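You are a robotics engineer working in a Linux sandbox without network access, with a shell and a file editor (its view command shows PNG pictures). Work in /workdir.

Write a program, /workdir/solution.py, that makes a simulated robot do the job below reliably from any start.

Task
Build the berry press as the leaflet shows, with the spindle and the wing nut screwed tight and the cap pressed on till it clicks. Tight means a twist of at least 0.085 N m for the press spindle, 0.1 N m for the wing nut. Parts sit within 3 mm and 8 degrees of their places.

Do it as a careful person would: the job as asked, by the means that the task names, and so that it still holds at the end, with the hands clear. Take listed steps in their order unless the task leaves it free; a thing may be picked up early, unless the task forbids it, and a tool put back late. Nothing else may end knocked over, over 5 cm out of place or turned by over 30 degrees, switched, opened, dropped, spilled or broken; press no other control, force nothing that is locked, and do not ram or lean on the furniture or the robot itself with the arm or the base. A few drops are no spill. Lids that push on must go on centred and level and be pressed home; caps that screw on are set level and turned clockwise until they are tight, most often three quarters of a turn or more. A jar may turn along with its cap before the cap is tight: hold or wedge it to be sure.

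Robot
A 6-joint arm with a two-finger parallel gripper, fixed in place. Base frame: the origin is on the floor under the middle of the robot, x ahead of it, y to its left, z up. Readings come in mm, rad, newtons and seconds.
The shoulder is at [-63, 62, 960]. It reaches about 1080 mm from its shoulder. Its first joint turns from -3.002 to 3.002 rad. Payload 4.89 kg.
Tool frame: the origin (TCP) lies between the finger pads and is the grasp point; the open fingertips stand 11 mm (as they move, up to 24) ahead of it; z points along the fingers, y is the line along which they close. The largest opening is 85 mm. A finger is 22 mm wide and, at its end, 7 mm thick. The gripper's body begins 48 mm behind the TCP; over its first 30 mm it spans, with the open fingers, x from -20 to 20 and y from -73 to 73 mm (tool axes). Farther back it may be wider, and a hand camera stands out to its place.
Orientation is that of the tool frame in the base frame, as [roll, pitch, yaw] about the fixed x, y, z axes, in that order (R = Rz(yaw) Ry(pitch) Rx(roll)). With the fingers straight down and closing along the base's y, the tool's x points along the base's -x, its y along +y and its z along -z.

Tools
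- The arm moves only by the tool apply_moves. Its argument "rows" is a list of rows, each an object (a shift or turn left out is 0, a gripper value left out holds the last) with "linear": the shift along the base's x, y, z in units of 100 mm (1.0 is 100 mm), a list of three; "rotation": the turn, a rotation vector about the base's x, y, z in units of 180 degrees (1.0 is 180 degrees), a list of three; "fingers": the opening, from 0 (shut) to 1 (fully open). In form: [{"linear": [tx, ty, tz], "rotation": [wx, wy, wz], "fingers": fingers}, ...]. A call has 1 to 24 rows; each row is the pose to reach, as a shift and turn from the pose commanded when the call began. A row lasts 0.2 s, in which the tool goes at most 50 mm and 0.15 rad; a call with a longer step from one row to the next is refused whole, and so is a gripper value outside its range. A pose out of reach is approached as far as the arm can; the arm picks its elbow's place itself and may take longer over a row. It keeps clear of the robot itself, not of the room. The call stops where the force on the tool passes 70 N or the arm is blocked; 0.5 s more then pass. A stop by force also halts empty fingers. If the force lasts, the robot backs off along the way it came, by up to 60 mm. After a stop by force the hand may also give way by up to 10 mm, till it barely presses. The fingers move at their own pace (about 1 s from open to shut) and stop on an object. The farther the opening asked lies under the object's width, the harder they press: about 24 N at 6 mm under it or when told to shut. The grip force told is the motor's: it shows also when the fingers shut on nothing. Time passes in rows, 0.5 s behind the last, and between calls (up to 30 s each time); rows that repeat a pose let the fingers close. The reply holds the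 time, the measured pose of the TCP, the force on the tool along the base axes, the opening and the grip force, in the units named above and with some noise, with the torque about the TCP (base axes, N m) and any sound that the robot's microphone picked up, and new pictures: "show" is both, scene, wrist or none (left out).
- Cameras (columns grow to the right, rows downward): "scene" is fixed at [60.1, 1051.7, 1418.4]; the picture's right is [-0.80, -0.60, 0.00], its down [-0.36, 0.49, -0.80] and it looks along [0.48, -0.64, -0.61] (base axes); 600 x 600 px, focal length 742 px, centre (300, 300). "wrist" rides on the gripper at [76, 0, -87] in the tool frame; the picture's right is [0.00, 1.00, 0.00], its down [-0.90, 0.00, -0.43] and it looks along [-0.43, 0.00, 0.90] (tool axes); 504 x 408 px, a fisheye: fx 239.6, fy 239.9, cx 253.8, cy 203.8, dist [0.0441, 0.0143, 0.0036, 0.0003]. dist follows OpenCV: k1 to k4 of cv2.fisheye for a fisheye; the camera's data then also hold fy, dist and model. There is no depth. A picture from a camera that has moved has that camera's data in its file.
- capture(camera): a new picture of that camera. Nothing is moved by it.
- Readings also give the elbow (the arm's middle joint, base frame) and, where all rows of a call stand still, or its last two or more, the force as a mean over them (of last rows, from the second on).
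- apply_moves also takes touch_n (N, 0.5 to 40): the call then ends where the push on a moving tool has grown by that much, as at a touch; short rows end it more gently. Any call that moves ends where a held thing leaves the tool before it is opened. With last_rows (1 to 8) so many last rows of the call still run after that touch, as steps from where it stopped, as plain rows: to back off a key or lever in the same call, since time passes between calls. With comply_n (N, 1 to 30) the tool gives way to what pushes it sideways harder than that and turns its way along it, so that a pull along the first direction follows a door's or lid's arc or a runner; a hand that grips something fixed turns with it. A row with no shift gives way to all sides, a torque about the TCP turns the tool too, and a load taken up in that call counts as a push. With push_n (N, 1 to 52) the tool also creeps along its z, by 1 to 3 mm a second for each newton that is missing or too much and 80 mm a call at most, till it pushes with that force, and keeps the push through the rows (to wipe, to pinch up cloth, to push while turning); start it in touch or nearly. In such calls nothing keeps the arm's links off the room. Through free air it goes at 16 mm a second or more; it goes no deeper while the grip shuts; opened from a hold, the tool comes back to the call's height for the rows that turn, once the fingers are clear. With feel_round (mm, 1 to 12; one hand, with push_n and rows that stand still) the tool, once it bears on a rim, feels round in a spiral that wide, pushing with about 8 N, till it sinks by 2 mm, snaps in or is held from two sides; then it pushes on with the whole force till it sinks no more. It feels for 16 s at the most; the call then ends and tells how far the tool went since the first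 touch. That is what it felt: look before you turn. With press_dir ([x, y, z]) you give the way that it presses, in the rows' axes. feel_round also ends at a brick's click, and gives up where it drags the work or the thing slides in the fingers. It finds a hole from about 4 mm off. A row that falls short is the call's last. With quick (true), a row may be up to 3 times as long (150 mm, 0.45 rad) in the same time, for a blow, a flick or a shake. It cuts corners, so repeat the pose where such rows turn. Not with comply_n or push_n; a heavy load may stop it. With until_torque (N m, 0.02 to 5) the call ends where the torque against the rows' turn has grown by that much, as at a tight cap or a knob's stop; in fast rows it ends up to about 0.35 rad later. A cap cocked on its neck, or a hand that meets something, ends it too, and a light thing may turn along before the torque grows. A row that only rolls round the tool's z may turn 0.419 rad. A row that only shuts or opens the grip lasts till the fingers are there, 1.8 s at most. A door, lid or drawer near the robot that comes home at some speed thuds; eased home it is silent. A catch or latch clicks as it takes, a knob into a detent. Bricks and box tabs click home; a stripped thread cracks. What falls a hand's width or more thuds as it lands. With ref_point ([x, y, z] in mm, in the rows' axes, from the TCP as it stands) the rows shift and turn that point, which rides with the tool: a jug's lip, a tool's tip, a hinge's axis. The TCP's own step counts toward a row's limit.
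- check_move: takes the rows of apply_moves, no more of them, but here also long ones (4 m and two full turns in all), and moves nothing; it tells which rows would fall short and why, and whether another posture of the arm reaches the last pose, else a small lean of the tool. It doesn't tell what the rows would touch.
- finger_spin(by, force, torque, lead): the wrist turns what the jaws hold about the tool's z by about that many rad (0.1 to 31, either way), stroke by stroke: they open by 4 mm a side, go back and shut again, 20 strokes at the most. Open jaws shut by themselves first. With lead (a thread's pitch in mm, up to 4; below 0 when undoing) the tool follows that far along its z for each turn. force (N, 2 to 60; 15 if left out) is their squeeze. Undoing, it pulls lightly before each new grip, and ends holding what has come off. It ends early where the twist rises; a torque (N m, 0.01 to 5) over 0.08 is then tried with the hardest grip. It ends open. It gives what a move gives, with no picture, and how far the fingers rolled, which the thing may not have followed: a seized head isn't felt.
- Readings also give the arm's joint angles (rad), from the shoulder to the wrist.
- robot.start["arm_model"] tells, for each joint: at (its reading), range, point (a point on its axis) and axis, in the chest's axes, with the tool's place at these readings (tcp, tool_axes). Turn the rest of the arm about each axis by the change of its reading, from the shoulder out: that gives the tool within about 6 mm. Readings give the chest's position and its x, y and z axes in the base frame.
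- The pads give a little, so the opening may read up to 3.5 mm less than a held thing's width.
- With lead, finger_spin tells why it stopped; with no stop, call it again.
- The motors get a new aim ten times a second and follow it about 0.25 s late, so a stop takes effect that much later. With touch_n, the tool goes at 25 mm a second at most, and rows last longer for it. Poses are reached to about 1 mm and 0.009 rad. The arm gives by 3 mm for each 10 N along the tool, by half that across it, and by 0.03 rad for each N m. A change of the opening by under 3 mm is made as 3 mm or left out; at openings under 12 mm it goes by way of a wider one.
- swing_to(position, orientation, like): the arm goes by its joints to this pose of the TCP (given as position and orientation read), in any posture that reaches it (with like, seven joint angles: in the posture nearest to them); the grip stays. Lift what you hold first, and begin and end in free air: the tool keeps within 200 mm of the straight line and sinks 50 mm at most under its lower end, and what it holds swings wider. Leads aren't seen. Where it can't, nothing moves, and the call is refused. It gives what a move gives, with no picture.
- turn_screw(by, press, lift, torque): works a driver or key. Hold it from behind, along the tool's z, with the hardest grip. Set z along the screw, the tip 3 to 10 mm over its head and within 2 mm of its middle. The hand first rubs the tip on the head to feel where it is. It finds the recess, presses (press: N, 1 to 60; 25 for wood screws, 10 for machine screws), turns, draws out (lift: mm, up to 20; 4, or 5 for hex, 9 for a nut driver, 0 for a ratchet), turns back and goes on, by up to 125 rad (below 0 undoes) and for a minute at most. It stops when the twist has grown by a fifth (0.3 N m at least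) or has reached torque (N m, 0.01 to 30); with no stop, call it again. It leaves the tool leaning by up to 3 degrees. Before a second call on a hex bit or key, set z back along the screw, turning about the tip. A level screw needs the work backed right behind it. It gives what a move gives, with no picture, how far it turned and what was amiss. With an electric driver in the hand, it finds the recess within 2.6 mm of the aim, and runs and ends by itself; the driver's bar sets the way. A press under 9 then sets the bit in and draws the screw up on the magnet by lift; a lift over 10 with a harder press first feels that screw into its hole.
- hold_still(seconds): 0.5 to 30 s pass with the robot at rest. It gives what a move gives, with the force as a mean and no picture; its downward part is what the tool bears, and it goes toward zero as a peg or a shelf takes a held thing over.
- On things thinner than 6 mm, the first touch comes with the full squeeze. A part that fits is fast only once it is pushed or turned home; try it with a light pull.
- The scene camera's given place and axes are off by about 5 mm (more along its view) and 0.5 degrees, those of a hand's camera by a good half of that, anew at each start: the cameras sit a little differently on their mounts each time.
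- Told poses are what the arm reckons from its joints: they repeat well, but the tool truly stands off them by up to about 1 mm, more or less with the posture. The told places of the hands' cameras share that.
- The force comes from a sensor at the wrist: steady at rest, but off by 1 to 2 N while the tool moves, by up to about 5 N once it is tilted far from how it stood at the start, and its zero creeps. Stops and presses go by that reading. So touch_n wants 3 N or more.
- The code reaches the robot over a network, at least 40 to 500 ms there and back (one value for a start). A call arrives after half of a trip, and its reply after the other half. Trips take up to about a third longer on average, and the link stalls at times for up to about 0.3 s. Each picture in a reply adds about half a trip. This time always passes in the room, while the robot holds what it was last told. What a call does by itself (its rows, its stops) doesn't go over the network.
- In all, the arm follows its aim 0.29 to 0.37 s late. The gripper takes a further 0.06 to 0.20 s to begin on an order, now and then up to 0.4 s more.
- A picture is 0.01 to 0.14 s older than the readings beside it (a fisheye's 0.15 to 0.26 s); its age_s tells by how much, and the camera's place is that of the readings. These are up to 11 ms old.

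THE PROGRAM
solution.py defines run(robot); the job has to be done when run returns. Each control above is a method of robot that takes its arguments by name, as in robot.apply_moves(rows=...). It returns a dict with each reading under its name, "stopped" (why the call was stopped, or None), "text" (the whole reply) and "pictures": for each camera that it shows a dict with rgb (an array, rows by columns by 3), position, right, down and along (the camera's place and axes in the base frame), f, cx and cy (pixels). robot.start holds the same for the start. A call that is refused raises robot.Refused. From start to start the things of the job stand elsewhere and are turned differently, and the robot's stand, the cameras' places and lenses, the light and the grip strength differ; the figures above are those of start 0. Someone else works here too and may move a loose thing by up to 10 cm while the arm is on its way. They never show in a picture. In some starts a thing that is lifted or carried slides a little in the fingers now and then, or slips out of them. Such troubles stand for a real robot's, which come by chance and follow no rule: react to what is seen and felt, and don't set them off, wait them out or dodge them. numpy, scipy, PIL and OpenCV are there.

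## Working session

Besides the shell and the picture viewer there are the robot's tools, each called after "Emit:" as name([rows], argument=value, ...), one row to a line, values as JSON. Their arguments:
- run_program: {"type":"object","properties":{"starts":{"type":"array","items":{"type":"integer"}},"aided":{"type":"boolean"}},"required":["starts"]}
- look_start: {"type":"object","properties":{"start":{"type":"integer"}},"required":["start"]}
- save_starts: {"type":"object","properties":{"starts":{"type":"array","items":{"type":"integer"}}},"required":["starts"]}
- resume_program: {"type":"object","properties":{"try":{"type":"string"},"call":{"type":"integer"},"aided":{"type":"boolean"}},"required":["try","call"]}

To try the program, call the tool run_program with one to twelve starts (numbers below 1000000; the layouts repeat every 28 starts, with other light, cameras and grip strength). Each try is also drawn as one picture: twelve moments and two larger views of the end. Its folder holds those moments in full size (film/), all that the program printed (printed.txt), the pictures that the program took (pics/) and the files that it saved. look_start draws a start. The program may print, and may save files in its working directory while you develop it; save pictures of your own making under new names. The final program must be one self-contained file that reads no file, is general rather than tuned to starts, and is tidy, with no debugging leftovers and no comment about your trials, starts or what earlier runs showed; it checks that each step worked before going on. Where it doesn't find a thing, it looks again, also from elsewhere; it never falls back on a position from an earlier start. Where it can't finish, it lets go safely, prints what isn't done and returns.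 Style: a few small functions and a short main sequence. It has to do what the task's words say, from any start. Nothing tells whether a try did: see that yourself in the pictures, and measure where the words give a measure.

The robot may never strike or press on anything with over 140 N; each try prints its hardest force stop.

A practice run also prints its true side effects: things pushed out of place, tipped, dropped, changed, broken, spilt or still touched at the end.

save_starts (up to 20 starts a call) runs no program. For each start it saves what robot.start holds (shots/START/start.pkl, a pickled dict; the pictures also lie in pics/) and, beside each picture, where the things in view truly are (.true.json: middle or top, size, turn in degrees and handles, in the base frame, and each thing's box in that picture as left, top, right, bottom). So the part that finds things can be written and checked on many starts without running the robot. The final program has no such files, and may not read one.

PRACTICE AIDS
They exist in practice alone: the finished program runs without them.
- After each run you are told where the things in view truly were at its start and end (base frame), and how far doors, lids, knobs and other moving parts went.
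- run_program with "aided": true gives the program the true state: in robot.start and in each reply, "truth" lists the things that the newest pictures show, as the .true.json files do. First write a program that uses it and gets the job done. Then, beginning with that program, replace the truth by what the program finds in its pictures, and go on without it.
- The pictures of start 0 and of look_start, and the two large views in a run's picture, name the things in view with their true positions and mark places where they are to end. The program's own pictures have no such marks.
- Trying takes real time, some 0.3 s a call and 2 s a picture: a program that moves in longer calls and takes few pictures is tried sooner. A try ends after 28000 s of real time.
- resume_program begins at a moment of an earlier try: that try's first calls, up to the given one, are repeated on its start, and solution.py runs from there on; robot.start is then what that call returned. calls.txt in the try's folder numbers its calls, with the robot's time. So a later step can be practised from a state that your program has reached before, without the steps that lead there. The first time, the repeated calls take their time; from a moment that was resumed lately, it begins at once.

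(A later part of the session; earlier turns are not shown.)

Emit:
run_program(starts=[203,170,171,174,176,177,180,181,184,187,189,190], aided=true)

```text
start 203: the program ran to its end; ended at 793 s after 312 calls; force stops 0; side effects: none; picture: runs/043_start203/film.png
truly, at the start (base frame, mm): iron press pan middle [533.0, 491.0, 769.0], turned -9.0 degrees; oak stave middle [375.0, 800.0, 785.0], turned 0.0 degrees; oak stave middle [375.0, 755.0, 785.0], turned 0.0 degrees; oak stave middle [375.0, 710.0, 785.0], turned 0.0 degrees; oak stave middle [375.0, 665.0, 785.0], turned 0.0 degrees; oak stave middle [375.0, 620.0, 785.0], turned 0.0 degrees; oak stave middle [435.0, 800.0, 785.0], turned 0.0 degrees; oak stave middle [435.0, 755.0, 785.0], turned 0.0 degrees; oak stave middle [435.0, 710.0, 785.0], turned 0.0 degrees; oak stave middle [435.0, 665.0, 785.0], turned 0.0 degrees; oak stave middle [435.0, 620.0, 785.0], turned 0.0 degrees; steel hoop middle [545.0, 710.0, 757.0], turned -90.0 degrees; pressing plate middle [555.0, 210.0, 783.0], turned -90.0 degrees; pressing block middle [450.0, 305.0, 757.0], turned -90.0 degrees; pressing block middle [346.0, 362.0, 757.0], turned -151.0 degrees; thrust washer middle [450.0, 215.0, 754.0], turned -90.0 degrees
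truly, at the end (base frame, mm): iron press pan middle [534.0, 491.0, 769.0], turned -9.0 degrees; oak stave middle [583.0, 494.0, 809.0], turned 81.0 degrees; oak stave middle [500.0, 536.0, 809.0], turned -135.0 degrees; oak stave middle [492.0, 479.0, 809.0], turned 117.0 degrees; oak stave middle [578.0, 524.0, 809.0], turned 117.0 degrees; oak stave middle [487.0, 509.0, 809.0], turned 81.0 degrees; oak stave middle [569.0, 467.0, 809.0], turned 45.0 degrees; oak stave middle [557.0, 544.0, 809.0], turned -27.0 degrees; oak stave middle [513.0, 458.0, 809.0], turned -27.0 degrees; oak stave middle [543.0, 453.0, 809.0], turned 9.0 degrees; oak stave middle [528.0, 549.0, 809.0], turned 9.0 degrees; steel hoop middle [545.0, 710.0, 757.0], turned -90.0 degrees; pressing plate middle [555.0, 210.0, 783.0], turned -90.0 degrees; pressing block middle [450.0, 305.0, 757.0], turned -90.0 degrees; pressing block middle [346.0, 362.0, 757.0], turned -151.0 degrees; thrust washer middle [450.0, 215.0, 754.0], turned -90.0 degrees
Trying again: the stave slipped out of the fingers.
Trying again: the stave slipped out of the fingers.
Stopped: end of test. Not done: hoop, spindle, plate, block, block, washer, wing nut, cap.

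start 170: the program ran to its end; ended at 1976 s after 718 calls; force stops 0; side effects: none; picture: runs/043_start170/film.png
truly, at the start (base frame, mm): iron press pan middle [539.0, 530.0, 769.0], turned -60.0 degrees; oak stave middle [475.0, 850.0, 785.0], turned 0.0 degrees; oak stave middle [475.0, 805.0, 785.0], turned 0.0 degrees; oak stave middle [475.0, 760.0, 785.0], turned 0.0 degrees; oak stave middle [475.0, 715.0, 785.0], turned 0.0 degrees; oak stave middle [475.0, 670.0, 785.0], turned 0.0 degrees; oak stave middle [535.0, 850.0, 785.0], turned 0.0 degrees; oak stave middle [535.0, 805.0, 785.0], turned 0.0 degrees; oak stave middle [535.0, 760.0, 785.0], turned 0.0 degrees; oak stave middle [535.0, 715.0, 785.0], turned 0.0 degrees; oak stave middle [535.0, 670.0, 785.0], turned 0.0 degrees; steel hoop middle [645.0, 760.0, 757.0], turned -90.0 degrees; pressing plate middle [628.0, 125.0, 779.0], turned -80.0 degrees; pressing block middle [550.0, 355.0, 757.0], turned -90.0 degrees; pressing block middle [445.0, 359.0, 757.0], turned -133.0 degrees; thrust washer middle [436.0, 296.0, 754.0], turned 14.0 degrees
truly, at the end (base frame, mm): iron press pan middle [539.0, 530.0, 769.0], turned -60.0 degrees; oak stave middle [573.0, 493.0, 809.0], turned -150.0 degrees; oak stave middle [596.0, 545.0, 809.0], turned -78.0 degrees; oak stave middle [516.0, 499.0, 809.0], turned -42.0 degrees; oak stave middle [571.0, 821.0, 761.0], turned -1.0 degrees; oak stave middle [593.0, 515.0, 809.0], turned 67.0 degrees; oak stave middle [581.0, 571.0, 809.0], turned -41.0 degrees; steel hoop middle [635.0, 668.0, 757.0], turned -93.0 degrees; pressing plate middle [628.0, 125.0, 779.0], turned -80.0 degrees; pressing block middle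 [550.0, 355.0, 757.0], turned -90.0 degrees; pressing block middle [445.0, 359.0, 757.0], turned -133.0 degrees; thrust washer middle [436.0, 296.0, 754.0], turned 14.0 degrees; press spindle middle [660.0, 380.0, 821.0], turned -90.0 degrees; wing nut middle [433.0, 244.0, 758.0], turned 168.0 degrees; spindle cap middle [494.0, 154.0, 760.0], turned 29.0 degrees; berry press board middle [575.0, 520.0, 751.0], turned -90.0 degrees
Trying again: the stave slipped out of the fingers.
Trying again: the stave slipped out of the fingers.
Trying again: the stave was not found.
Trying again: the fingers missed the stave.
Trying again: the fingers missed the stave.
Trying again: the fingers missed the stave.
Trying again: the fingers missed the stave.
Trying again: the fingers missed the stave.
Trying again: the fingers missed the stave.
Trying again: the fingers missed the stave.
Trying again: the fingers missed the stave.
Trying again: the fingers missed the stave.
Trying again: the fingers missed the stave.
Stopped: the stave could not be fitted. Not done: stave, hoop, spindle, plate, block, block, washer, wing nut, cap.

start 171: the program ran to its end; ended at 800 s after 361 calls; force stops 0; side effects: none; picture: runs/043_start171/film.png
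truly, at the start (base frame, mm): iron press pan middle [533.0, 615.0, 769.0], turned -90.0 degrees; oak stave middle [375.0, 900.0, 785.0], turned 0.0 degrees; oak stave middle [375.0, 855.0, 785.0], turned 0.0 degrees; oak stave middle [375.0, 810.0, 785.0], turned 0.0 degrees; oak stave middle [375.0, 765.0, 785.0], turned 0.0 degrees; oak stave middle [375.0, 720.0, 785.0], turned 0.0 degrees; oak stave middle [435.0, 900.0, 785.0], turned 0.0 degrees; oak stave middle [435.0, 855.0, 785.0], turned 0.0 degrees; oak stave middle [435.0, 810.0, 785.0], turned 0.0 degrees; oak stave middle [435.0, 765.0, 785.0], turned 0.0 degrees; oak stave middle [435.0, 720.0, 785.0], turned 0.0 degrees; steel hoop middle [545.0, 810.0, 757.0], turned -90.0 degrees; pressing plate middle [555.0, 310.0, 783.0], turned -90.0 degrees; pressing block middle [450.0, 405.0, 757.0], turned -90.0 degrees; pressing block middle [340.0, 422.0, 757.0], turned -24.0 degrees; thrust washer middle [525.0, 192.0, 750.0], turned -121.0 degrees
truly, at the end (base frame, mm): iron press pan middle [533.0, 615.0, 769.0], turned -90.0 degrees; oak stave middle [543.0, 567.0, 809.0], turned 0.0 degrees; oak stave middle [572.0, 654.0, 809.0], turned -37.0 degrees; oak stave middle [497.0, 601.0, 809.0], turned 108.0 degrees; oak stave middle [589.0, 630.0, 809.0], turned 108.0 degrees; oak stave middle [497.0, 630.0, 809.0], turned 72.0 degrees; oak stave middle [514.0, 576.0, 809.0], turned -36.0 degrees; oak stave middle [589.0, 600.0, 809.0], turned -108.0 degrees; oak stave middle [515.0, 654.0, 809.0], turned 36.0 degrees; oak stave middle [571.0, 576.0, 809.0], turned 36.0 degrees; oak stave middle [544.0, 663.0, 809.0], turned 0.0 degrees; steel hoop middle [551.0, 804.0, 757.0], turned -89.0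 degrees; pressing plate middle [555.0, 310.0, 783.0], turned -90.0 degrees; pressing block middle [450.0, 405.0, 757.0], turned -90.0 degrees; pressing block middle [340.0, 422.0, 757.0], turned -24.0 degrees; thrust washer middle [525.0, 192.0, 750.0], turned -120.0 degrees
Trying again: the stave slipped out of the fingers.
Trying again: the stave slipped out of the fingers.
Trying again: the stave slipped out of the fingers.
Trying again: the fingers missed the stave.
Trying again: the fingers missed the stave.
Stopped: end of test. Not done: hoop, spindle, plate, block, block, washer, wing nut, cap.

start 174: the program ran to its end; ended at 664 s after 318 calls; force stops 0; side effects: none; picture: runs/043_start174/film.png
truly, at the start (base frame, mm): iron press pan middle [529.0, 539.0, 769.0], turned -63.0 degrees; oak stave middle [475.0, 850.0, 785.0], turned 0.0 degrees; oak stave middle [475.0, 805.0, 785.0], turned 0.0 degrees; oak stave middle [475.0, 760.0, 785.0], turned 0.0 degrees; oak stave middle [475.0, 715.0, 785.0], turned 0.0 degrees; oak stave middle [475.0, 670.0, 785.0], turned 0.0 degrees; oak stave middle [535.0, 850.0, 785.0], turned 0.0 degrees; oak stave middle [535.0, 805.0, 785.0], turned 0.0 degrees; oak stave middle [535.0, 760.0, 785.0], turned 0.0 degrees; oak stave middle [535.0, 715.0, 785.0], turned 0.0 degrees; oak stave middle [535.0, 670.0, 785.0], turned 0.0 degrees; steel hoop middle [645.0, 760.0, 757.0], turned -90.0 degrees; pressing plate middle [655.0, 260.0, 783.0], turned -90.0 degrees; pressing block middle [550.0, 355.0, 757.0], turned -90.0 degrees; pressing block middle [447.0, 385.0, 757.0], turned 28.0 degrees; thrust washer middle [575.0, 77.0, 744.0], turned -22.0 degrees
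truly, at the end (base frame, mm): iron press pan middle [529.0, 539.0, 769.0], turned -63.0 degrees; oak stave middle [559.0, 499.0, 809.0], turned 27.0 degrees; oak stave middle [530.0, 495.0, 809.0], turned -9.0 degrees; oak stave middle [495.0, 565.0, 809.0], turned 63.0 degrees; oak stave middle [581.0, 520.0, 809.0], turned 63.0 degrees; oak stave middle [516.0, 587.0, 809.0], turned 27.0 degrees; oak stave middle [490.0, 535.0, 809.0], turned 99.0 degrees; oak stave middle [586.0, 550.0, 809.0], turned -81.0 degrees; oak stave middle [546.0, 591.0, 809.0], turned -9.0 degrees; oak stave middle [504.0, 509.0, 809.0], turned -45.0 degrees; oak stave middle [572.0, 577.0, 809.0], turned 134.0 degrees; steel hoop middle [645.0, 760.0, 757.0], turned -90.0 degrees; pressing plate middle [655.0, 260.0, 783.0], turned -90.0 degrees; pressing block middle [550.0, 355.0, 757.0], turned -90.0 degrees; pressing block middle [447.0, 385.0, 757.0], turned 28.0 degrees; thrust washer middle [575.0, 77.0, 744.0], turned -22.0 degrees
Trying again: the stave slipped out of the fingers.
Trying again: the stave slipped out of the fingers.
Stopped: end of test. Not done: hoop, spindle, plate, block, block, washer, wing nut, cap.

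start 176: the program ran to its end; ended at 1029 s after 427 calls; force stops 0; side effects: none; picture: runs/043_start176/film.png
truly, at the start (base frame, mm): iron press pan middle [531.0, 548.0, 769.0], turned -172.0 degrees; oak stave middle [375.0, 850.0, 785.0], turned 0.0 degrees; oak stave middle [375.0, 805.0, 785.0], turned 0.0 degrees; oak stave middle [375.0, 760.0, 785.0], turned 0.0 degrees; oak stave middle [375.0, 715.0, 785.0], turned 0.0 degrees; oak stave middle [375.0, 670.0, 785.0], turned 0.0 degrees; oak stave middle [435.0, 850.0, 785.0], turned 0.0 degrees; oak stave middle [435.0, 805.0, 785.0], turned 0.0 degrees; oak stave middle [435.0, 760.0, 785.0], turned 0.0 degrees; oak stave middle [435.0, 715.0, 785.0], turned 0.0 degrees; oak stave middle [435.0, 670.0, 785.0], turned 0.0 degrees; steel hoop middle [545.0, 760.0, 757.0], turned -90.0 degrees; pressing plate middle [430.0, 109.0, 773.0], turned 87.0 degrees; pressing block middle [450.0, 355.0, 757.0], turned -90.0 degrees; pressing block middle [380.0, 355.0, 757.0], turned -90.0 degrees; thrust washer middle [556.0, 145.0, 751.0], turned 72.0 degrees
truly, at the end (base frame, mm): iron press pan middle [531.0, 548.0, 769.0], turned -172.0 degrees; oak stave middle [540.0, 586.0, 809.0], turned 170.0 degrees; oak stave middle [524.0, 491.0, 809.0], turned -10.0 degrees; oak stave middle [575.0, 515.0, 809.0], turned 62.0 degrees; oak stave middle [497.0, 505.0, 809.0], turned -46.0 degrees; oak stave middle [581.0, 544.0, 809.0], turned 98.0 degrees; oak stave middle [489.0, 561.0, 809.0], turned -118.0 degrees; oak stave middle [484.0, 532.0, 809.0], turned -82.0 degrees; oak stave middle [567.0, 572.0, 809.0], turned 134.0 degrees; oak stave middle [511.0, 582.0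, 809.0], turned 26.0 degrees; oak stave middle [554.0, 494.0, 809.0], turned 26.0 degrees; steel hoop middle [545.0, 760.0, 757.0], turned -90.0 degrees; pressing plate middle [430.0, 109.0, 773.0], turned 87.0 degrees; pressing block middle [450.0, 355.0, 757.0], turned -90.0 degrees; pressing block middle [380.0, 355.0, 757.0], turned -90.0 degrees; thrust washer middle [556.0, 144.0, 751.0], turned 72.0 degrees
Trying again: the stave slipped out of the fingers.
Trying again: the stave was not found.
Trying again: the stave slipped out of the fingers.
Stopped: end of test. Not done: hoop, spindle, plate, block, block, washer, wing nut, cap.

start 177: the program ran to its end; ended at 1133 s after 539 calls; force stops 0; side effects: none; picture: runs/043_start177/film.png
truly, at the start (base frame, mm): iron press pan middle [393.0, 592.0, 769.0], turned 102.0 degrees; oak stave middle [375.0, 900.0, 785.0], turned 0.0 degrees; oak stave middle [375.0, 855.0, 785.0], turned 0.0 degrees; oak stave middle [375.0, 810.0, 785.0], turned 0.0 degrees; oak stave middle [375.0, 765.0, 785.0], turned 0.0 degrees; oak stave middle [375.0, 720.0, 785.0], turned 0.0 degrees; oak stave middle [435.0, 900.0, 785.0], turned 0.0 degrees; oak stave middle [435.0, 855.0, 785.0], turned 0.0 degrees; oak stave middle [435.0, 810.0, 785.0], turned 0.0 degrees; oak stave middle [435.0, 765.0, 785.0], turned 0.0 degrees; oak stave middle [435.0, 720.0, 785.0], turned 0.0 degrees; steel hoop middle [545.0, 810.0, 757.0], turned -90.0 degrees; pressing plate middle [555.0, 310.0, 783.0], turned -90.0 degrees; pressing block middle [450.0, 405.0, 757.0], turned -90.0 degrees; pressing block middle [345.0, 397.0, 757.0], turned 167.0 degrees; thrust washer middle [373.0, 182.0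, 744.0], turned -82.0 degrees
truly, at the end (base frame, mm): iron press pan middle [393.0, 592.0, 769.0], turned 102.0 degrees; oak stave middle [373.0, 638.0, 809.0], turned 12.0 degrees; oak stave middle [364.0, 546.0, 809.0], turned -24.0 degrees; oak stave middle [425.0, 614.0, 809.0], turned 119.0 degrees; oak stave middle [341.0, 566.0, 809.0], turned 119.0 degrees; oak stave middle [431.0, 585.0, 809.0], turned 84.0 degrees; oak stave middle [432.0, 938.0, 755.0], turned -2.0 degrees; oak stave middle [334.0, 596.0, 809.0], turned -96.0 degrees; oak stave middle [418.0, 557.0, 809.0], turned -132.0 degrees; oak stave middle [347.0, 623.0, 809.0], turned 48.0 degrees; oak stave middle [393.0, 543.0, 809.0], turned 11.0 degrees; steel hoop middle [545.0, 810.0, 757.0], turned -90.0 degrees; pressing block middle [450.0, 405.0, 757.0], turned -90.0 degrees; pressing block middle [345.0, 397.0, 757.0], turned 167.0 degrees; thrust washer middle [373.0, 182.0, 744.0], turned -82.0 degrees; wing nut middle [467.0, 175.0, 751.0], turned -118.0 degrees
Trying again: the stave slipped out of the fingers.
Trying again: the stave slipped out of the fingers.
Trying again: the stave was not found.
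Trying again: the stave was not found.
Stopped: test: lost twice. Not done: stave, hoop, spindle, plate, block, block, washer, wing nut, cap.

start 180: the program ran to its end; ended at 1471 s after 593 calls; force stops 0; side effects: none; picture: runs/043_start180/film.png
truly, at the start (base frame, mm): iron press pan middle [605.0, 470.0, 769.0], turned -90.0 degrees; oak stave middle [475.0, 800.0, 785.0], turned 0.0 degrees; oak stave middle [475.0, 755.0, 785.0], turned 0.0 degrees; oak stave middle [475.0, 710.0, 785.0], turned 0.0 degrees; oak stave middle [475.0, 665.0, 785.0], turned 0.0 degrees; oak stave middle [475.0, 620.0, 785.0], turned 0.0 degrees; oak stave middle [535.0, 800.0, 785.0], turned 0.0 degrees; oak stave middle [535.0, 755.0, 785.0], turned 0.0 degrees; oak stave middle [535.0, 710.0, 785.0], turned 0.0 degrees; oak stave middle [535.0, 665.0, 785.0], turned 0.0 degrees; oak stave middle [535.0, 620.0, 785.0], turned 0.0 degrees; steel hoop middle [443.0, 482.0, 757.0], turned 86.0 degrees; pressing plate middle [655.0, 210.0, 783.0], turned -90.0 degrees; pressing block middle [550.0, 305.0, 757.0], turned -90.0 degrees; pressing block middle [480.0, 305.0, 757.0], turned -90.0 degrees; thrust washer middle [704.0, 81.0, 744.0], turned -179.0 degrees
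truly, at the end (base frame, mm): iron press pan middle [605.0, 470.0, 769.0], turned -90.0 degrees; oak stave middle [661.0, 455.0, 809.0], turned 73.0 degrees; oak stave middle [587.0, 430.0, 809.0], turned 144.0 degrees; oak stave middle [587.0, 509.0, 809.0], turned 36.0 degrees; oak stave middle [644.0, 431.0, 809.0], turned 36.0 degrees; oak stave middle [615.0, 518.0, 809.0], turned 0.0 degrees; oak stave middle [615.0, 421.0, 809.0], turned 0.0 degrees; oak stave middle [569.0, 485.0, 809.0], turned 72.0 degrees; oak stave middle [644.0, 509.0, 809.0], turned -36.0 degrees; oak stave middle [569.0, 455.0, 809.0], turned 109.0 degrees; oak stave middle [661.0, 484.0, 809.0], turned 108.0 degrees; steel hoop middle [443.0, 482.0, 757.0], turned 86.0 degrees; pressing plate middle [655.0, 210.0, 783.0], turned -90.0 degrees; pressing block middle [550.0, 305.0, 757.0], turned -90.0 degrees; pressing block middle [480.0, 305.0, 757.0], turned -90.0 degrees; thrust washer middle [704.0, 81.0, 744.0], turned -179.0 degrees
Trying again: the stave slipped out of the fingers.
Trying again: the arm stopped on its way (None).
Trying again: the arm stopped on its way (None).
Trying again: the arm stopped on its way (None).
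Trying again: the arm stopped on its way (None).
Trying again: the stave did not go in.
Trying again: the arm stopped on its way (None).
Trying again: the arm stopped on its way (None).
Trying again: the stave slipped out of the fingers.
Trying again: the stave was not found.
Trying again: the fingers missed the stave.
Stopped: end of test. Not done: hoop, spindle, plate, block, block, washer, wing nut, cap.

start 181: the program ran to its end; ended at 656 s after 305 calls; force stops 0; side effects: none; picture: runs/043_start181/film.png
truly, at the start (base frame, mm): iron press pan middle [563.0, 561.0, 769.0], turned -3.0 degrees; oak stave middle [425.0, 850.0, 785.0], turned 0.0 degrees; oak stave middle [425.0, 805.0, 785.0], turned 0.0 degrees; oak stave middle [425.0, 760.0, 785.0], turned 0.0 degrees; oak stave middle [425.0, 715.0, 785.0], turned 0.0 degrees; oak stave middle [425.0, 670.0, 785.0], turned 0.0 degrees; oak stave middle [485.0, 850.0, 785.0], turned 0.0 degrees; oak stave middle [485.0, 805.0, 785.0], turned 0.0 degrees; oak stave middle [485.0, 760.0, 785.0], turned 0.0 degrees; oak stave middle [485.0, 715.0, 785.0], turned 0.0 degrees; oak stave middle [485.0, 670.0, 785.0], turned 0.0 degrees; steel hoop middle [595.0, 760.0, 757.0], turned -90.0 degrees; pressing plate middle [605.0, 260.0, 783.0], turned -90.0 degrees; pressing block middle [500.0, 355.0, 757.0], turned -90.0 degrees; pressing block middle [430.0, 355.0, 757.0], turned -90.0 degrees; thrust washer middle [611.0, 103.0, 744.0], turned -133.0 degrees
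truly, at the end (base frame, mm): iron press pan middle [563.0, 561.0, 769.0], turned -3.0 degrees; oak stave middle [581.0, 616.0, 809.0], turned -21.0 degrees; oak stave middle [526.0, 601.0, 809.0], turned 51.0 degrees; oak stave middle [605.0, 597.0, 809.0], turned 123.0 degrees; oak stave middle [516.0, 574.0, 809.0], turned 87.0 degrees; oak stave middle [602.0, 540.0, 809.0], turned 51.0 degrees; oak stave middle [613.0, 568.0, 809.0], turned 87.0 degrees; oak stave middle [577.0, 524.0, 809.0], turned 15.0 degrees; oak stave middle [523.0, 545.0, 809.0], turned -57.0 degrees; oak stave middle [552.0, 618.0, 809.0], turned 15.0 degrees; oak stave middle [546.0, 526.0, 809.0], turned -21.0 degrees; steel hoop middle [595.0, 760.0, 757.0], turned -90.0 degrees; pressing plate middle [605.0, 260.0, 783.0], turned -90.0 degrees; pressing block middle [500.0, 355.0, 757.0], turned -90.0 degrees; pressing block middle [430.0, 355.0, 757.0], turned -90.0 degrees; thrust washer middle [611.0, 103.0, 744.0], turned -133.0 degrees
Trying again: the stave slipped out of the fingers.
Trying again: the stave slipped out of the fingers.
Trying again: the stave slipped out of the fingers.
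Stopped: end of test. Not done: hoop, spindle, plate, block, block, washer, wing nut, cap.

start 184: the program ran to its end; ended at 1174 s after 559 calls; force stops 0; side effects: none; picture: runs/043_start184/film.png
truly, at the start (base frame, mm): iron press pan middle [485.0, 465.0, 769.0], turned -89.0 degrees; oak stave middle [459.0, 754.0, 785.0], turned 0.0 degrees; oak stave middle [459.0, 709.0, 785.0], turned 0.0 degrees; oak stave middle [459.0, 664.0, 785.0], turned 0.0 degrees; oak stave middle [459.0, 619.0, 785.0], turned 0.0 degrees; oak stave middle [459.0, 574.0, 785.0], turned 0.0 degrees; oak stave middle [519.0, 754.0, 785.0], turned 0.0 degrees; oak stave middle [519.0, 709.0, 785.0], turned 0.0 degrees; oak stave middle [519.0, 664.0, 785.0], turned 0.0 degrees; oak stave middle [519.0, 619.0, 785.0], turned 0.0 degrees; oak stave middle [519.0, 574.0, 785.0], turned 0.0 degrees; steel hoop middle [629.0, 664.0, 757.0], turned -90.0 degrees; pressing plate middle [639.0, 164.0, 783.0], turned -90.0 degrees; pressing block middle [534.0, 259.0, 757.0], turned -90.0 degrees; pressing block middle [464.0, 259.0, 757.0], turned -90.0 degrees; thrust washer middle [637.0, 56.0, 754.0], turned -171.0 degrees
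truly, at the end (base frame, mm): iron press pan middle [485.0, 465.0, 769.0], turned -89.0 degrees; oak stave middle [496.0, 417.0, 809.0], turned 1.0 degrees; oak stave middle [542.0, 451.0, 809.0], turned 73.0 degrees; oak stave middle [494.0, 514.0, 809.0], turned 1.0 degrees; oak stave middle [449.0, 450.0, 809.0], turned -71.0 degrees; oak stave middle [524.0, 427.0, 809.0], turned 37.0 degrees; oak stave middle [467.0, 426.0, 809.0], turned 145.0 degrees; oak stave middle [541.0, 481.0, 809.0], turned -71.0 degrees; oak stave middle [449.0, 480.0, 809.0], turned 73.0 degrees; oak stave middle [523.0, 505.0, 809.0], turned -35.0 degrees; oak stave middle [466.0, 504.0, 809.0], turned 37.0 degrees; steel hoop middle [629.0, 664.0, 757.0], turned -90.0 degrees; pressing plate middle [639.0, 164.0, 783.0], turned -90.0 degrees; pressing block middle [534.0, 259.0, 757.0], turned -90.0 degrees; pressing block middle [464.0, 259.0, 757.0], turned -90.0 degrees; thrust washer middle [637.0, 56.0, 754.0], turned -171.0 degrees
Trying again: the stave slipped out of the fingers.
Trying again: the fingers missed the stave.
Trying again: the stave slipped out of the fingers.
Trying again: the stave was not found.
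Trying again: the stave was not found.
Stopped: end of test. Not done: hoop, spindle, plate, block, block, washer, wing nut, cap.

start 187: the program ran to its end; ended at 1489 s after 710 calls; force stops 0; side effects: none; picture: runs/043_start187/film.png
truly, at the start (base frame, mm): iron press pan middle [489.0, 573.0, 769.0], turned 137.0 degrees; oak stave middle [399.0, 902.0, 785.0], turned 2.0 degrees; oak stave middle [400.0, 857.0, 785.0], turned 2.0 degrees; oak stave middle [402.0, 812.0, 785.0], turned 2.0 degrees; oak stave middle [403.0, 767.0, 785.0], turned 2.0 degrees; oak stave middle [405.0, 722.0, 785.0], turned 2.0 degrees; oak stave middle [459.0, 904.0, 785.0], turned 2.0 degrees; oak stave middle [460.0, 859.0, 785.0], turned 2.0 degrees; oak stave middle [462.0, 814.0, 785.0], turned 2.0 degrees; oak stave middle [463.0, 769.0, 785.0], turned 2.0 degrees; oak stave middle [465.0, 724.0, 785.0], turned 2.0 degrees; steel hoop middle [572.0, 818.0, 757.0], turned -88.0 degrees; pressing plate middle [598.0, 318.0, 783.0], turned -88.0 degrees; pressing block middle [490.0, 410.0, 757.0], turned -88.0 degrees; pressing block middle [395.0, 378.0, 757.0], turned 56.0 degrees; thrust washer middle [467.0, 200.0, 752.0], turned -6.0 degrees
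truly, at the end (base frame, mm): iron press pan middle [489.0, 573.0, 769.0], turned 137.0 degrees; oak stave middle [447.0, 599.0, 809.0], turned -132.0 degrees; oak stave middle [525.0, 590.0, 809.0], turned 119.0 degrees; oak stave middle [519.0, 533.0, 809.0], turned -133.0 degrees; oak stave middle [530.0, 560.0, 809.0], turned -97.0 degrees; oak stave middle [435.0, 571.0, 809.0], turned 83.0 degrees; oak stave middle [453.0, 943.0, 755.0], turned 11.0 degrees; oak stave middle [462.0, 522.0, 809.0], turned -25.0 degrees; oak stave middle [440.0, 542.0, 809.0], turned -61.0 degrees; oak stave middle [492.0, 518.0, 809.0], turned 11.0 degrees; oak stave middle [503.0, 610.0, 809.0], turned -25.0 degrees; steel hoop middle [572.0, 818.0, 757.0], turned -88.0 degrees; pressing plate middle [598.0, 318.0, 783.0], turned -88.0 degrees; pressing block middle [490.0, 410.0, 757.0], turned -88.0 degrees; pressing block middle [395.0, 378.0, 757.0], turned 56.0 degrees; thrust washer middle [467.0, 199.0, 751.0], turned -6.0 degrees
Trying again: the stave slipped out of the fingers.
Trying again: the stave slipped out of the fingers.
Trying again: the stave slipped out of the fingers.
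Trying again: the stave was not found.
Trying again: the stave was not found.
Stopped: test: lost twice. Not done: stave, hoop, spindle, plate, block, block, washer, wing nut, cap.

start 189: the program ran to its end; ended at 803 s after 327 calls; force stops 0; side effects: none; picture: runs/043_start189/film.png
truly, at the start (base frame, mm): iron press pan middle [519.0, 565.0, 769.0], turned -84.0 degrees; oak stave middle [375.0, 850.0, 785.0], turned 0.0 degrees; oak stave middle [375.0, 805.0, 785.0], turned 0.0 degrees; oak stave middle [375.0, 760.0, 785.0], turned 0.0 degrees; oak stave middle [375.0, 715.0, 785.0], turned 0.0 degrees; oak stave middle [375.0, 670.0, 785.0], turned 0.0 degrees; oak stave middle [435.0, 850.0, 785.0], turned 0.0 degrees; oak stave middle [435.0, 805.0, 785.0], turned 0.0 degrees; oak stave middle [435.0, 760.0, 785.0], turned 0.0 degrees; oak stave middle [435.0, 715.0, 785.0], turned 0.0 degrees; oak stave middle [435.0, 670.0, 785.0], turned 0.0 degrees; steel hoop middle [545.0, 760.0, 757.0], turned -90.0 degrees; pressing plate middle [555.0, 260.0, 783.0], turned -90.0 degrees; pressing block middle [450.0, 355.0, 757.0], turned -90.0 degrees; pressing block middle [351.0, 338.0, 757.0], turned -155.0 degrees; thrust washer middle [558.0, 143.0, 750.0], turned -48.0 degrees
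truly, at the end (base frame, mm): iron press pan middle [519.0, 565.0, 769.0], turned -84.0 degrees; oak stave middle [535.0, 518.0, 809.0], turned 6.0 degrees; oak stave middle [577.0, 556.0, 809.0], turned 78.0 degrees; oak stave middle [485.0, 546.0, 809.0], turned 114.0 degrees; oak stave middle [574.0, 586.0, 809.0], turned 114.0 degrees; oak stave middle [482.0, 575.0, 809.0], turned 79.0 degrees; oak stave middle [496.0, 602.0, 809.0], turned 42.0 degrees; oak stave middle [505.0, 524.0, 809.0], turned -30.0 degrees; oak stave middle [553.0, 608.0, 809.0], turned -30.0 degrees; oak stave middle [561.0, 530.0, 809.0], turned 42.0 degrees; oak stave middle [523.0, 614.0, 809.0], turned 6.0 degrees; steel hoop middle [545.0, 760.0, 757.0], turned -90.0 degrees; pressing plate middle [555.0, 260.0, 783.0], turned -90.0 degrees; pressing block middle [450.0, 355.0, 757.0], turned -90.0 degrees; pressing block middle [351.0, 338.0, 757.0], turned -155.0 degrees; thrust washer middle [558.0, 142.0, 750.0], turned -47.0 degrees
Trying again: the stave slipped out of the fingers.
Trying again: the fingers missed the stave.
Trying again: the stave slipped out of the fingers.
Stopped: end of test. Not done: hoop, spindle, plate, block, block, washer, wing nut, cap.

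start 190: the program ran to its end; ended at 896 s after 372 calls; force stops 0; side effects: none; picture: runs/043_start190/film.png
truly, at the start (base frame, mm): iron press pan middle [362.0, 542.0, 769.0], turned 13.0 degrees; oak stave middle [325.0, 850.0, 785.0], turned 0.0 degrees; oak stave middle [325.0, 805.0, 785.0], turned 0.0 degrees; oak stave middle [325.0, 760.0, 785.0], turned 0.0 degrees; oak stave middle [325.0, 715.0, 785.0], turned 0.0 degrees; oak stave middle [325.0, 670.0, 785.0], turned 0.0 degrees; oak stave middle [385.0, 850.0, 785.0], turned 0.0 degrees; oak stave middle [385.0, 805.0, 785.0], turned 0.0 degrees; oak stave middle [385.0, 760.0, 785.0], turned 0.0 degrees; oak stave middle [385.0, 715.0, 785.0], turned 0.0 degrees; oak stave middle [385.0, 670.0, 785.0], turned 0.0 degrees; steel hoop middle [495.0, 760.0, 757.0], turned -90.0 degrees; pressing plate middle [505.0, 260.0, 783.0], turned -90.0 degrees; pressing block middle [400.0, 355.0, 757.0], turned -90.0 degrees; pressing block middle [300.0, 369.0, 757.0], turned 1.0 degrees; thrust washer middle [425.0, 95.0, 744.0], turned -87.0 degrees
truly, at the end (base frame, mm): iron press pan middle [362.0, 542.0, 769.0], turned 13.0 degrees; oak stave middle [364.0, 601.0, 809.0], turned -5.0 degrees; oak stave middle [316.0, 571.0, 809.0], turned 67.0 degrees; oak stave middle [385.0, 510.0, 809.0], turned 31.0 degrees; oak stave middle [335.0, 594.0, 809.0], turned 31.0 degrees; oak stave middle [356.0, 504.0, 809.0], turned -5.0 degrees; oak stave middle [407.0, 563.0, 809.0], turned 103.0 degrees; oak stave middle [405.0, 533.0, 809.0], turned -113.0 degrees; oak stave middle [328.0, 515.0, 809.0], turned -42.0 degrees; oak stave middle [392.0, 588.0, 809.0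], turned 139.0 degrees; oak stave middle [313.0, 541.0, 809.0], turned 103.0 degrees; steel hoop middle [495.0, 760.0, 757.0], turned -90.0 degrees; pressing plate middle [505.0, 260.0, 783.0], turned -90.0 degrees; pressing block middle [400.0, 355.0, 757.0], turned -90.0 degrees; pressing block middle [300.0, 369.0, 757.0], turned 1.0 degrees; thrust washer middle [425.0, 95.0, 744.0], turned -87.0 degrees
Trying again: the stave slipped out of the fingers.
Trying again: the stave slipped out of the fingers.
Trying again: the fingers missed the stave.
Stopped: end of test. Not done: hoop, spindle, plate, block, block, washer, wing nut, cap.
```

```bash
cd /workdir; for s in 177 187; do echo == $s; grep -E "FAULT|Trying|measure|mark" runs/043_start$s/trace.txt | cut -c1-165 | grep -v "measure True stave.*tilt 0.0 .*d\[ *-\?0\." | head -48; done
```

```text
== 177
[ 104.8 c43] FAULT drop False stave at [421. 844. 860.] pan [383. 590. 750.]
Trying again: the stave slipped out of the fingers.
[ 200.0 c95] FAULT drop False stave at [375. 855. 842.] pan [383. 590. 750.]
Trying again: the stave slipped out of the fingers.
[ 255.0 c124] measure False stave [422.9 824.  755.7] yaw 90.7 tilt 1.9 s 0.07 d[-0.9 -5.9  5.8] r[-1.8 -1.2 -2.9] [0.04, 0.09]
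[ 288.9 c136] measure False stave [307.2 681.9 776.2] yaw -172.1 tilt 89.7 s 0.21 d[ 2.   5.  -1.4] r[-10.    0.2   3. ] [0.21, 0.19]
[ 294.3 c140] measure False stave [320.3 780.2 734.3] yaw -138.1 tilt 90.5 s 0.21 d[  8.  -17.5  -0.2] r[ 6.4 -2.2 48.4] [0.14, 0.27]
[ 299.8 c144] measure False stave [326.8 862.  775.3] yaw -179.3 tilt 110.9 s 0.17 d[ 1.3 17.6 -3.2] r[14.5 -0.2 -1.5] [0.13, 0.21]
[ 363.2 c170] measure False stave [298.9 331.3 704.3] yaw -167.2 tilt 61.5 s 0.03 d[ 58.5 -36.3  71.2] r[-130.6  -64.    30.5] [0.05, 0.01]
[ 369.1 c174] measure False stave [292.4  79.1 709.4] yaw -167.7 tilt 73.5 s 0.18 d[ 46.7 -29.   76.5] r[-144.8  -84.5    7.5] [0.15, 0.2]
[ 374.3 c178] measure False stave [387.2   5.  752.2] yaw -171.3 tilt 90.7 s 0.19 d[ 1.  15.5 18. ] r[-0.5 -0.2  3.9] [0.1, 0.26]
[ 443.7 c206] measure False stave [337.9 265.  716.4] yaw 167.5 tilt 106.6 s 0.05 d[ -9.7 -40.8   4.9] r[22.8 -3.2 -5.2] [-0.0, 0.11]
[ 449.7 c210] measure False stave [314.8 485.1 766.1] yaw 179.8 tilt 109.8 s 0.16 d[-6.8 16.5 -5.9] r[23.8 -0.8 -3.4] [0.26, 0.05]
[ 455.4 c214] measure False stave [315.3 655.  750.3] yaw -176.6 tilt 88.9 s 0.20 d[-7.8  2.3 -6.5] r[ 1.5 -0.1 -1.3] [0.25, 0.14]
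Trying again: the stave was not found.
[ 492.8 c234] measure True stave [375.8 900.  750.2] yaw 89.1 tilt 0.0 s 0.46 d[-1.6  0.4  0.5] r[ 0.   0.5 -0. ] [0.4, 0.38]
[ 725.6 c354] measure True hoop [544.8 810.2 749.8] yaw 88.9 tilt 0.0 s 0.54 d[ 0.5  0.8 -0.1] r[ 0.   0.  -0.9] [0.51, 0.56]
[ 755.6 c366] measure False stave [304.2 680.7 795. ] yaw 156.1 tilt 86.7 s 0.22 d[ 6.5 23.5 -3.1] r[-10.9  -1.2 -30. ] [0.38, 0.07]
[ 761.0 c370] measure False stave [320.1 780.2 734.7] yaw -138.4 tilt 90.6 s 0.23 d[  8.1 -17.1   0.4] r[ 5.5 -2.1 48.3] [0.14, 0.3]
[ 766.1 c374] measure False stave [436.8 767.3 747.4] yaw 87.8 tilt 9.7 s 0.15 d[-1.8 -5.  -2.6] r[-1.5 -9.6  0.5] [0.09, 0.21]
[ 827.5 c400] measure False stave [252.2 293.5 850.1] yaw -71.6 tilt 127.7 s 0.15 d[-80.   44.6  54. ] r[162.1 -31.3  44.3] [-0.01, 0.27]
[ 833.4 c404] measure False stave [293.   77.2 734.9] yaw -74.6 tilt 84.3 s 0.13 d[ 25.5 -23.7  71.3] r[-171.7   47.2    5.3] [0.05, 0.21]
[ 840.2 c408] measure False stave [321.7 481.5 739.4] yaw -73.4 tilt 90.3 s 0.29 d[ 17.3 -13.3   4.3] r[ -3.5  -5.7 -10. ] [0.21, 0.36]
[ 911.8 c436] measure False stave [335.  199.8 744.9] yaw 171.4 tilt 114.2 s 0.19 d[  1.3 -15.5 -14.6] r[22.5 -2.8 -1.4] [0.17, 0.2]
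[ 918.0 c440] measure False stave [314.9 476.6 748.5] yaw 178.8 tilt 89.9 s 0.20 d[-8.  -2.2 -0.1] r[11.4  0.2 -4.5] [0.26, 0.12]
[ 924.7 c444] measure False stave [386.2 814.1 764.4] yaw 178.8 tilt 18.4 s 0.05 d[-9.4 -1.6 12.8] r[ -1.6 -15.4  -2.5] [0.1, -0.0]
Trying again: the stave was not found.
[ 932.3 c450] measure True hoop [544.8 810.1 749.8] yaw 89.5 tilt 0.0 s 0.48 d[-0.  0. -0.] r[0.  0.  0.7] [0.48, 0.47]
[ 966.5 c462] measure False stave [306.9 664.4 775.5] yaw -172.7 tilt 89.9 s 0.20 d[  2.4 -12.5  90.4] r[-177.9    4.2    0.4] [0.16, 0.24]
[ 972.2 c466] measure False stave [323.2 780.6 737.4] yaw -157.5 tilt 90.5 s 0.21 d[  5.1 -15.7   0.8] r[ 5.9 -1.5 29.7] [0.28, 0.12]
[ 978.1 c470] measure False stave [320.6 708.6 720.9] yaw -78.3 tilt 72.3 s 0.08 d[-13.6   0.3  11.8] r[ 1.6 12.4 14.8] [0.0, 0.16]
[1042.3 c496] measure False stave [292.6 317.8 738.5] yaw 69.0 tilt 90.2 s 0.10 d[27.1 21.7 38.1] r[-171.5  -54.3    0.8] [0.19, 0.01]
[1047.6 c500] measure False stave [321.3 481.9 740.5] yaw -73.0 tilt 90.2 s 0.28 d[ 13.4 -10.8   3. ] r[-2.3 -3.9 -8.9] [0.18, 0.37]
[1055.0 c504] measure False stave [394.9  -9.8 743. ] yaw -70.4 tilt 95.8 s 0.24 d[-5.9 25.8 33.1] r[ -5.6   4.5 103. ] [0.17, 0.31]
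[1123.1 c533] measure False stave [336.8 263.4 734.6] yaw 177.6 tilt 88.1 s 0.25 d[ -9.  -23.2   5.3] r[ 4.8  0.8 -1.2] [0.2, 0.29]
[1130.6 c537] measure False stave [374.6 809.4 755.6] yaw -89.2 tilt 8.5 s 0.15 d[ 0.8 -2.   1.5] r[-18.3  -3.9   6. ] [0.28, 0.03]
== 187
[ 164.8 c66] FAULT drop False stave at [452. 860. 859.] pan [482. 565. 750.]
Trying again: the stave slipped out of the fingers.
[ 228.4 c100]    call apply_moves {} stopped: stopped in row 7: the held thing left the tool; the commanded pose is now the measured one heard: thud [459.5, 833.3, 9
Trying again: the stave slipped out of the fingers.
[ 236.6 c106]   mark False stave [460.3 848.3 757.2] yaw 86.1 tilt 17.4 s 0.23 
[ 236.6 c106] measure True stave [460.3 848.3 757.2] yaw 86.1 tilt 17.4 s 0.23 d[ 6.8 -0.5  7.7] r[-1.9 16.5 -2.7] [0.24, 0.2]
[ 250.7 c115] FAULT drop False stave at [413. 749. 861.] pan [482. 565. 750.]
Trying again: the stave slipped out of the fingers.
[ 304.0 c144]   mark False stave [403.  811.5 750.8] yaw 90.3 tilt 17.5 s 0.36 
[ 304.0 c144] measure True stave [403.  811.5 750.8] yaw 90.3 tilt 17.5 s 0.36 d[ 0.2 -1.2  0.9] r[-1.3 17.4 -2.2] [0.22, 0.46]
[ 418.3 c206] measure False stave [407.8 734.4 748.8] yaw 70.9 tilt 8.3 s 0.12 d[ 0.4  8.1 -1.1] r[ 1.  -9.7  3.4] [0.13, 0.1]
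[ 452.7 c218] measure False stave [358.7 617.1 764.1] yaw -176.8 tilt 91.8 s 0.19 d[ 3.2  9.  22.8] r[18.5 -1.1 -3.9] [0.22, 0.15]
[ 458.1 c222] measure False stave [355.1 678.6 771.8] yaw 168.7 tilt 91.4 s 0.19 d[-0.3 12.5  7.3] r[-6.2 -0.9 -5.8] [0.16, 0.21]
[ 463.7 c226] measure False stave [401.4 831.4 749.9] yaw -88.5 tilt 0.0 s 0.17 d[21.3  3.9  3.6] r[  3.1 -17.4  -2.2] [0.02, 0.32]
[ 526.3 c252] measure False stave [458.9 902.8 754.1] yaw -72.2 tilt 25.2 s 0.17 d[-2.3  3.1  0.4] r[ 5.   0.6 11.9] [0.27, 0.11]
[ 532.6 c256] measure False stave [363.8 502.1 755. ] yaw 179.4 tilt 93.7 s 0.17 d[ -8.4 -19.1  -1. ] r[ 6.5  0.4 -1.9] [0.17, 0.16]
[ 538.5 c260] measure False stave [378.4 332.7 736.5] yaw -173.4 tilt 90.7 s 0.18 d[ -9.5 -31.5  66.1] r[-164.8    3.6    1. ] [0.15, 0.19]
[ 607.4 c288]   mark False stave [383.9 775.2 765.4] yaw 146.7 tilt 109.1 s 0.57 
[ 607.4 c288] measure True stave [383.9 775.2 765.4] yaw 146.7 tilt 109.1 s 0.57 d[ 3.5 -0.1  0.8] r[ 0.2 -2.6 -1.3] [0.59, 0.52]
[ 648.9 c311]   mark False stave [460.8 855.2 751.2] yaw 90.3 tilt 19.8 s 0.38 
[ 648.9 c311] measure True stave [460.8 855.2 751.2] yaw 90.3 tilt 19.8 s 0.38 d[ 8.4  0.3 -3.6] r[0.4 2.4 4.3] [0.39, 0.34]
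[ 677.8 c325] measure True stave [402.7 765.8 750.1] yaw 93.5 tilt 0.0 s 0.24 d[-1.8  0.5  1.6] r[0.3 0.5 0.2] [0.2, 0.34]
[ 715.3 c344] measure False stave [452.2 854.6 750.9] yaw 73.2 tilt 6.3 s 0.01 d[8.6 1.3 2.6] r[  0.1 -11.5   4.1] [0.0, 0.02]
[ 742.3 c356] measure False stave [371.8 707.  743.1] yaw 92.3 tilt 90.2 s 0.20 d[12.  -0.2  4.8] r[-0.3  4.8  1. ] [0.26, 0.12]
[ 747.2 c360] measure False stave [400.3 705.9 752.6] yaw 91.2 tilt 9.0 s 0.14 d[ 5.2 -1.   3.3] r[  8.2 -26.1   0.6] [0.24, 0.05]
[ 752.1 c364] measure False stave [342.5 716.6 737.5] yaw 73.4 tilt 92.6 s 0.16 d[17.9  0.4  9. ] r[ -1.4   7.2 -15.7] [0.1, 0.21]
[ 816.1 c390] measure False stave [364.1 533.5 731.4] yaw 178.5 tilt 92.9 s 0.18 d[ -9.  -25.1   6.9] r[ 8.7 -0.1 -2.4] [0.16, 0.18]
[ 822.4 c394] measure False stave [387.1 290.3 744.3] yaw -109.3 tilt 86.1 s 0.24 d[-17.1 -10.6  10.6] r[13.3 -7.7 69.9] [0.37, 0.12]
[ 827.5 c398] measure False stave [370.3 429.4 735.4] yaw -140.8 tilt 88.5 s 0.24 d[-15.4 -17.   64.8] r[-165.2   61.4    1.6] [0.16, 0.3]
[ 897.3 c426] measure False stave [324.3 486.9 755.4] yaw 179.4 tilt 94.3 s 0.15 d[10.4 -7.6 76.5] r[-175.3   -3.8    2.2] [0.17, 0.11]
[ 902.0 c430] measure False stave [364.1 394.4 764.8] yaw 175.3 tilt 90.4 s 0.22 d[ -2.1   4.8 -15.3] r[-3.3  1.4 -0.9] [0.29, 0.13]
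[ 908.0 c434] measure False stave [342.2 709.4 744.8] yaw 97.3 tilt 97.5 s 0.16 d[18.2 -0.8 30.9] r[0.4 8.  5.6] [0.19, 0.13]
Trying again: the stave was not found.
[ 915.5 c440]   mark False stave [402.4 810.9 750.8] yaw 91.0 tilt 18.1 s 0.30 
[ 915.5 c440] measure True stave [402.4 810.9 750.8] yaw 91.0 tilt 18.1 s 0.30 d[-0.6  0.5 -0.2] r[0.4 0.6 0.8] [0.38, 0.19]
[ 980.2 c473]   mark False stave [384.  775.4 764.4] yaw 148.1 tilt 108.2 s 0.54 
[ 980.2 c473] measure True stave [384.  775.4 764.4] yaw 148.1 tilt 108.2 s 0.54 d[ 1.  -0.1  0.3] r[ 0.2 -0.9  1.4] [0.49, 0.57]
[1009.4 c486]   mark False stave [441.9 664.9 752.4] yaw -146.8 tilt 83.8 s 0.51 changed
[1009.4 c486] measure True stave [381.8 629.9 760. ] yaw 27.4 tilt 96.2 s 0.51 d[-5.2  0.1 64. ] r[-174.1  -18.   -37.8] [0.58, 0.42]
[1087.4 c522] measure True hoop [571.6 816.3 749.7] yaw 92.2 tilt 0.0 s 0.53 d[ 0.6 -0.2 -0.2] r[0.  0.  0.3] [0.51, 0.54]
[1113.1 c534] measure False stave [402.2 711.9 749.4] yaw 91.1 tilt 12.3 s 0.16 d[12.  -1.3  1.5] r[  8.1 -29.7   0.1] [0.11, 0.22]
[1118.0 c538] measure False stave [357.6 665.8 757.7] yaw -178.7 tilt 91.1 s 0.16 d[-0.4 -8.3 84.3] r[-173.6    2.3    0.7] [0.22, 0.1]
[1122.8 c542] measure False stave [397.1 753.2 738.6] yaw -88.1 tilt 10.9 s 0.12 d[ -1.1   6.1 -15.7] r[ -2.8 -11.8  -2.9] [0.04, 0.21]
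[1182.5 c568] measure False stave [364.3 530.8 729.6] yaw 178.9 tilt 92.2 s 0.19 d[ -9.4 -26.8   2.8] r[ 8.3  0.2 -2.2] [0.15, 0.21]
[1188.9 c572] measure False stave [379.9 286.7 735.1] yaw 177.6 tilt 90.1 s 0.23 d[ -9.8 -31.6  16. ] r[-8.3 -0.1 -2.3] [0.18, 0.26]
[1194.4 c576] measure False stave [341.9 486.8 742.2] yaw -92.2 tilt 90.9 s 0.09 d[22.9 -0.  48. ] r[176.1  -7.5 -30.2] [0.09, 0.09]
[1263.8 c604] measure False stave [363.8 408.5 763.6] yaw 175.7 tilt 89.4 s 0.24 d[-1.8  5.1 -9.5] r[-9.2  1.3 -0.4] [0.17, 0.3]
[1269.7 c608] measure False stave [329.2 169.4 745.1] yaw -177.6 tilt 105.4 s 0.13 d[-4.1 17.6 19. ] r[-8.5 -3.8 -3.7] [0.1, 0.16]
```

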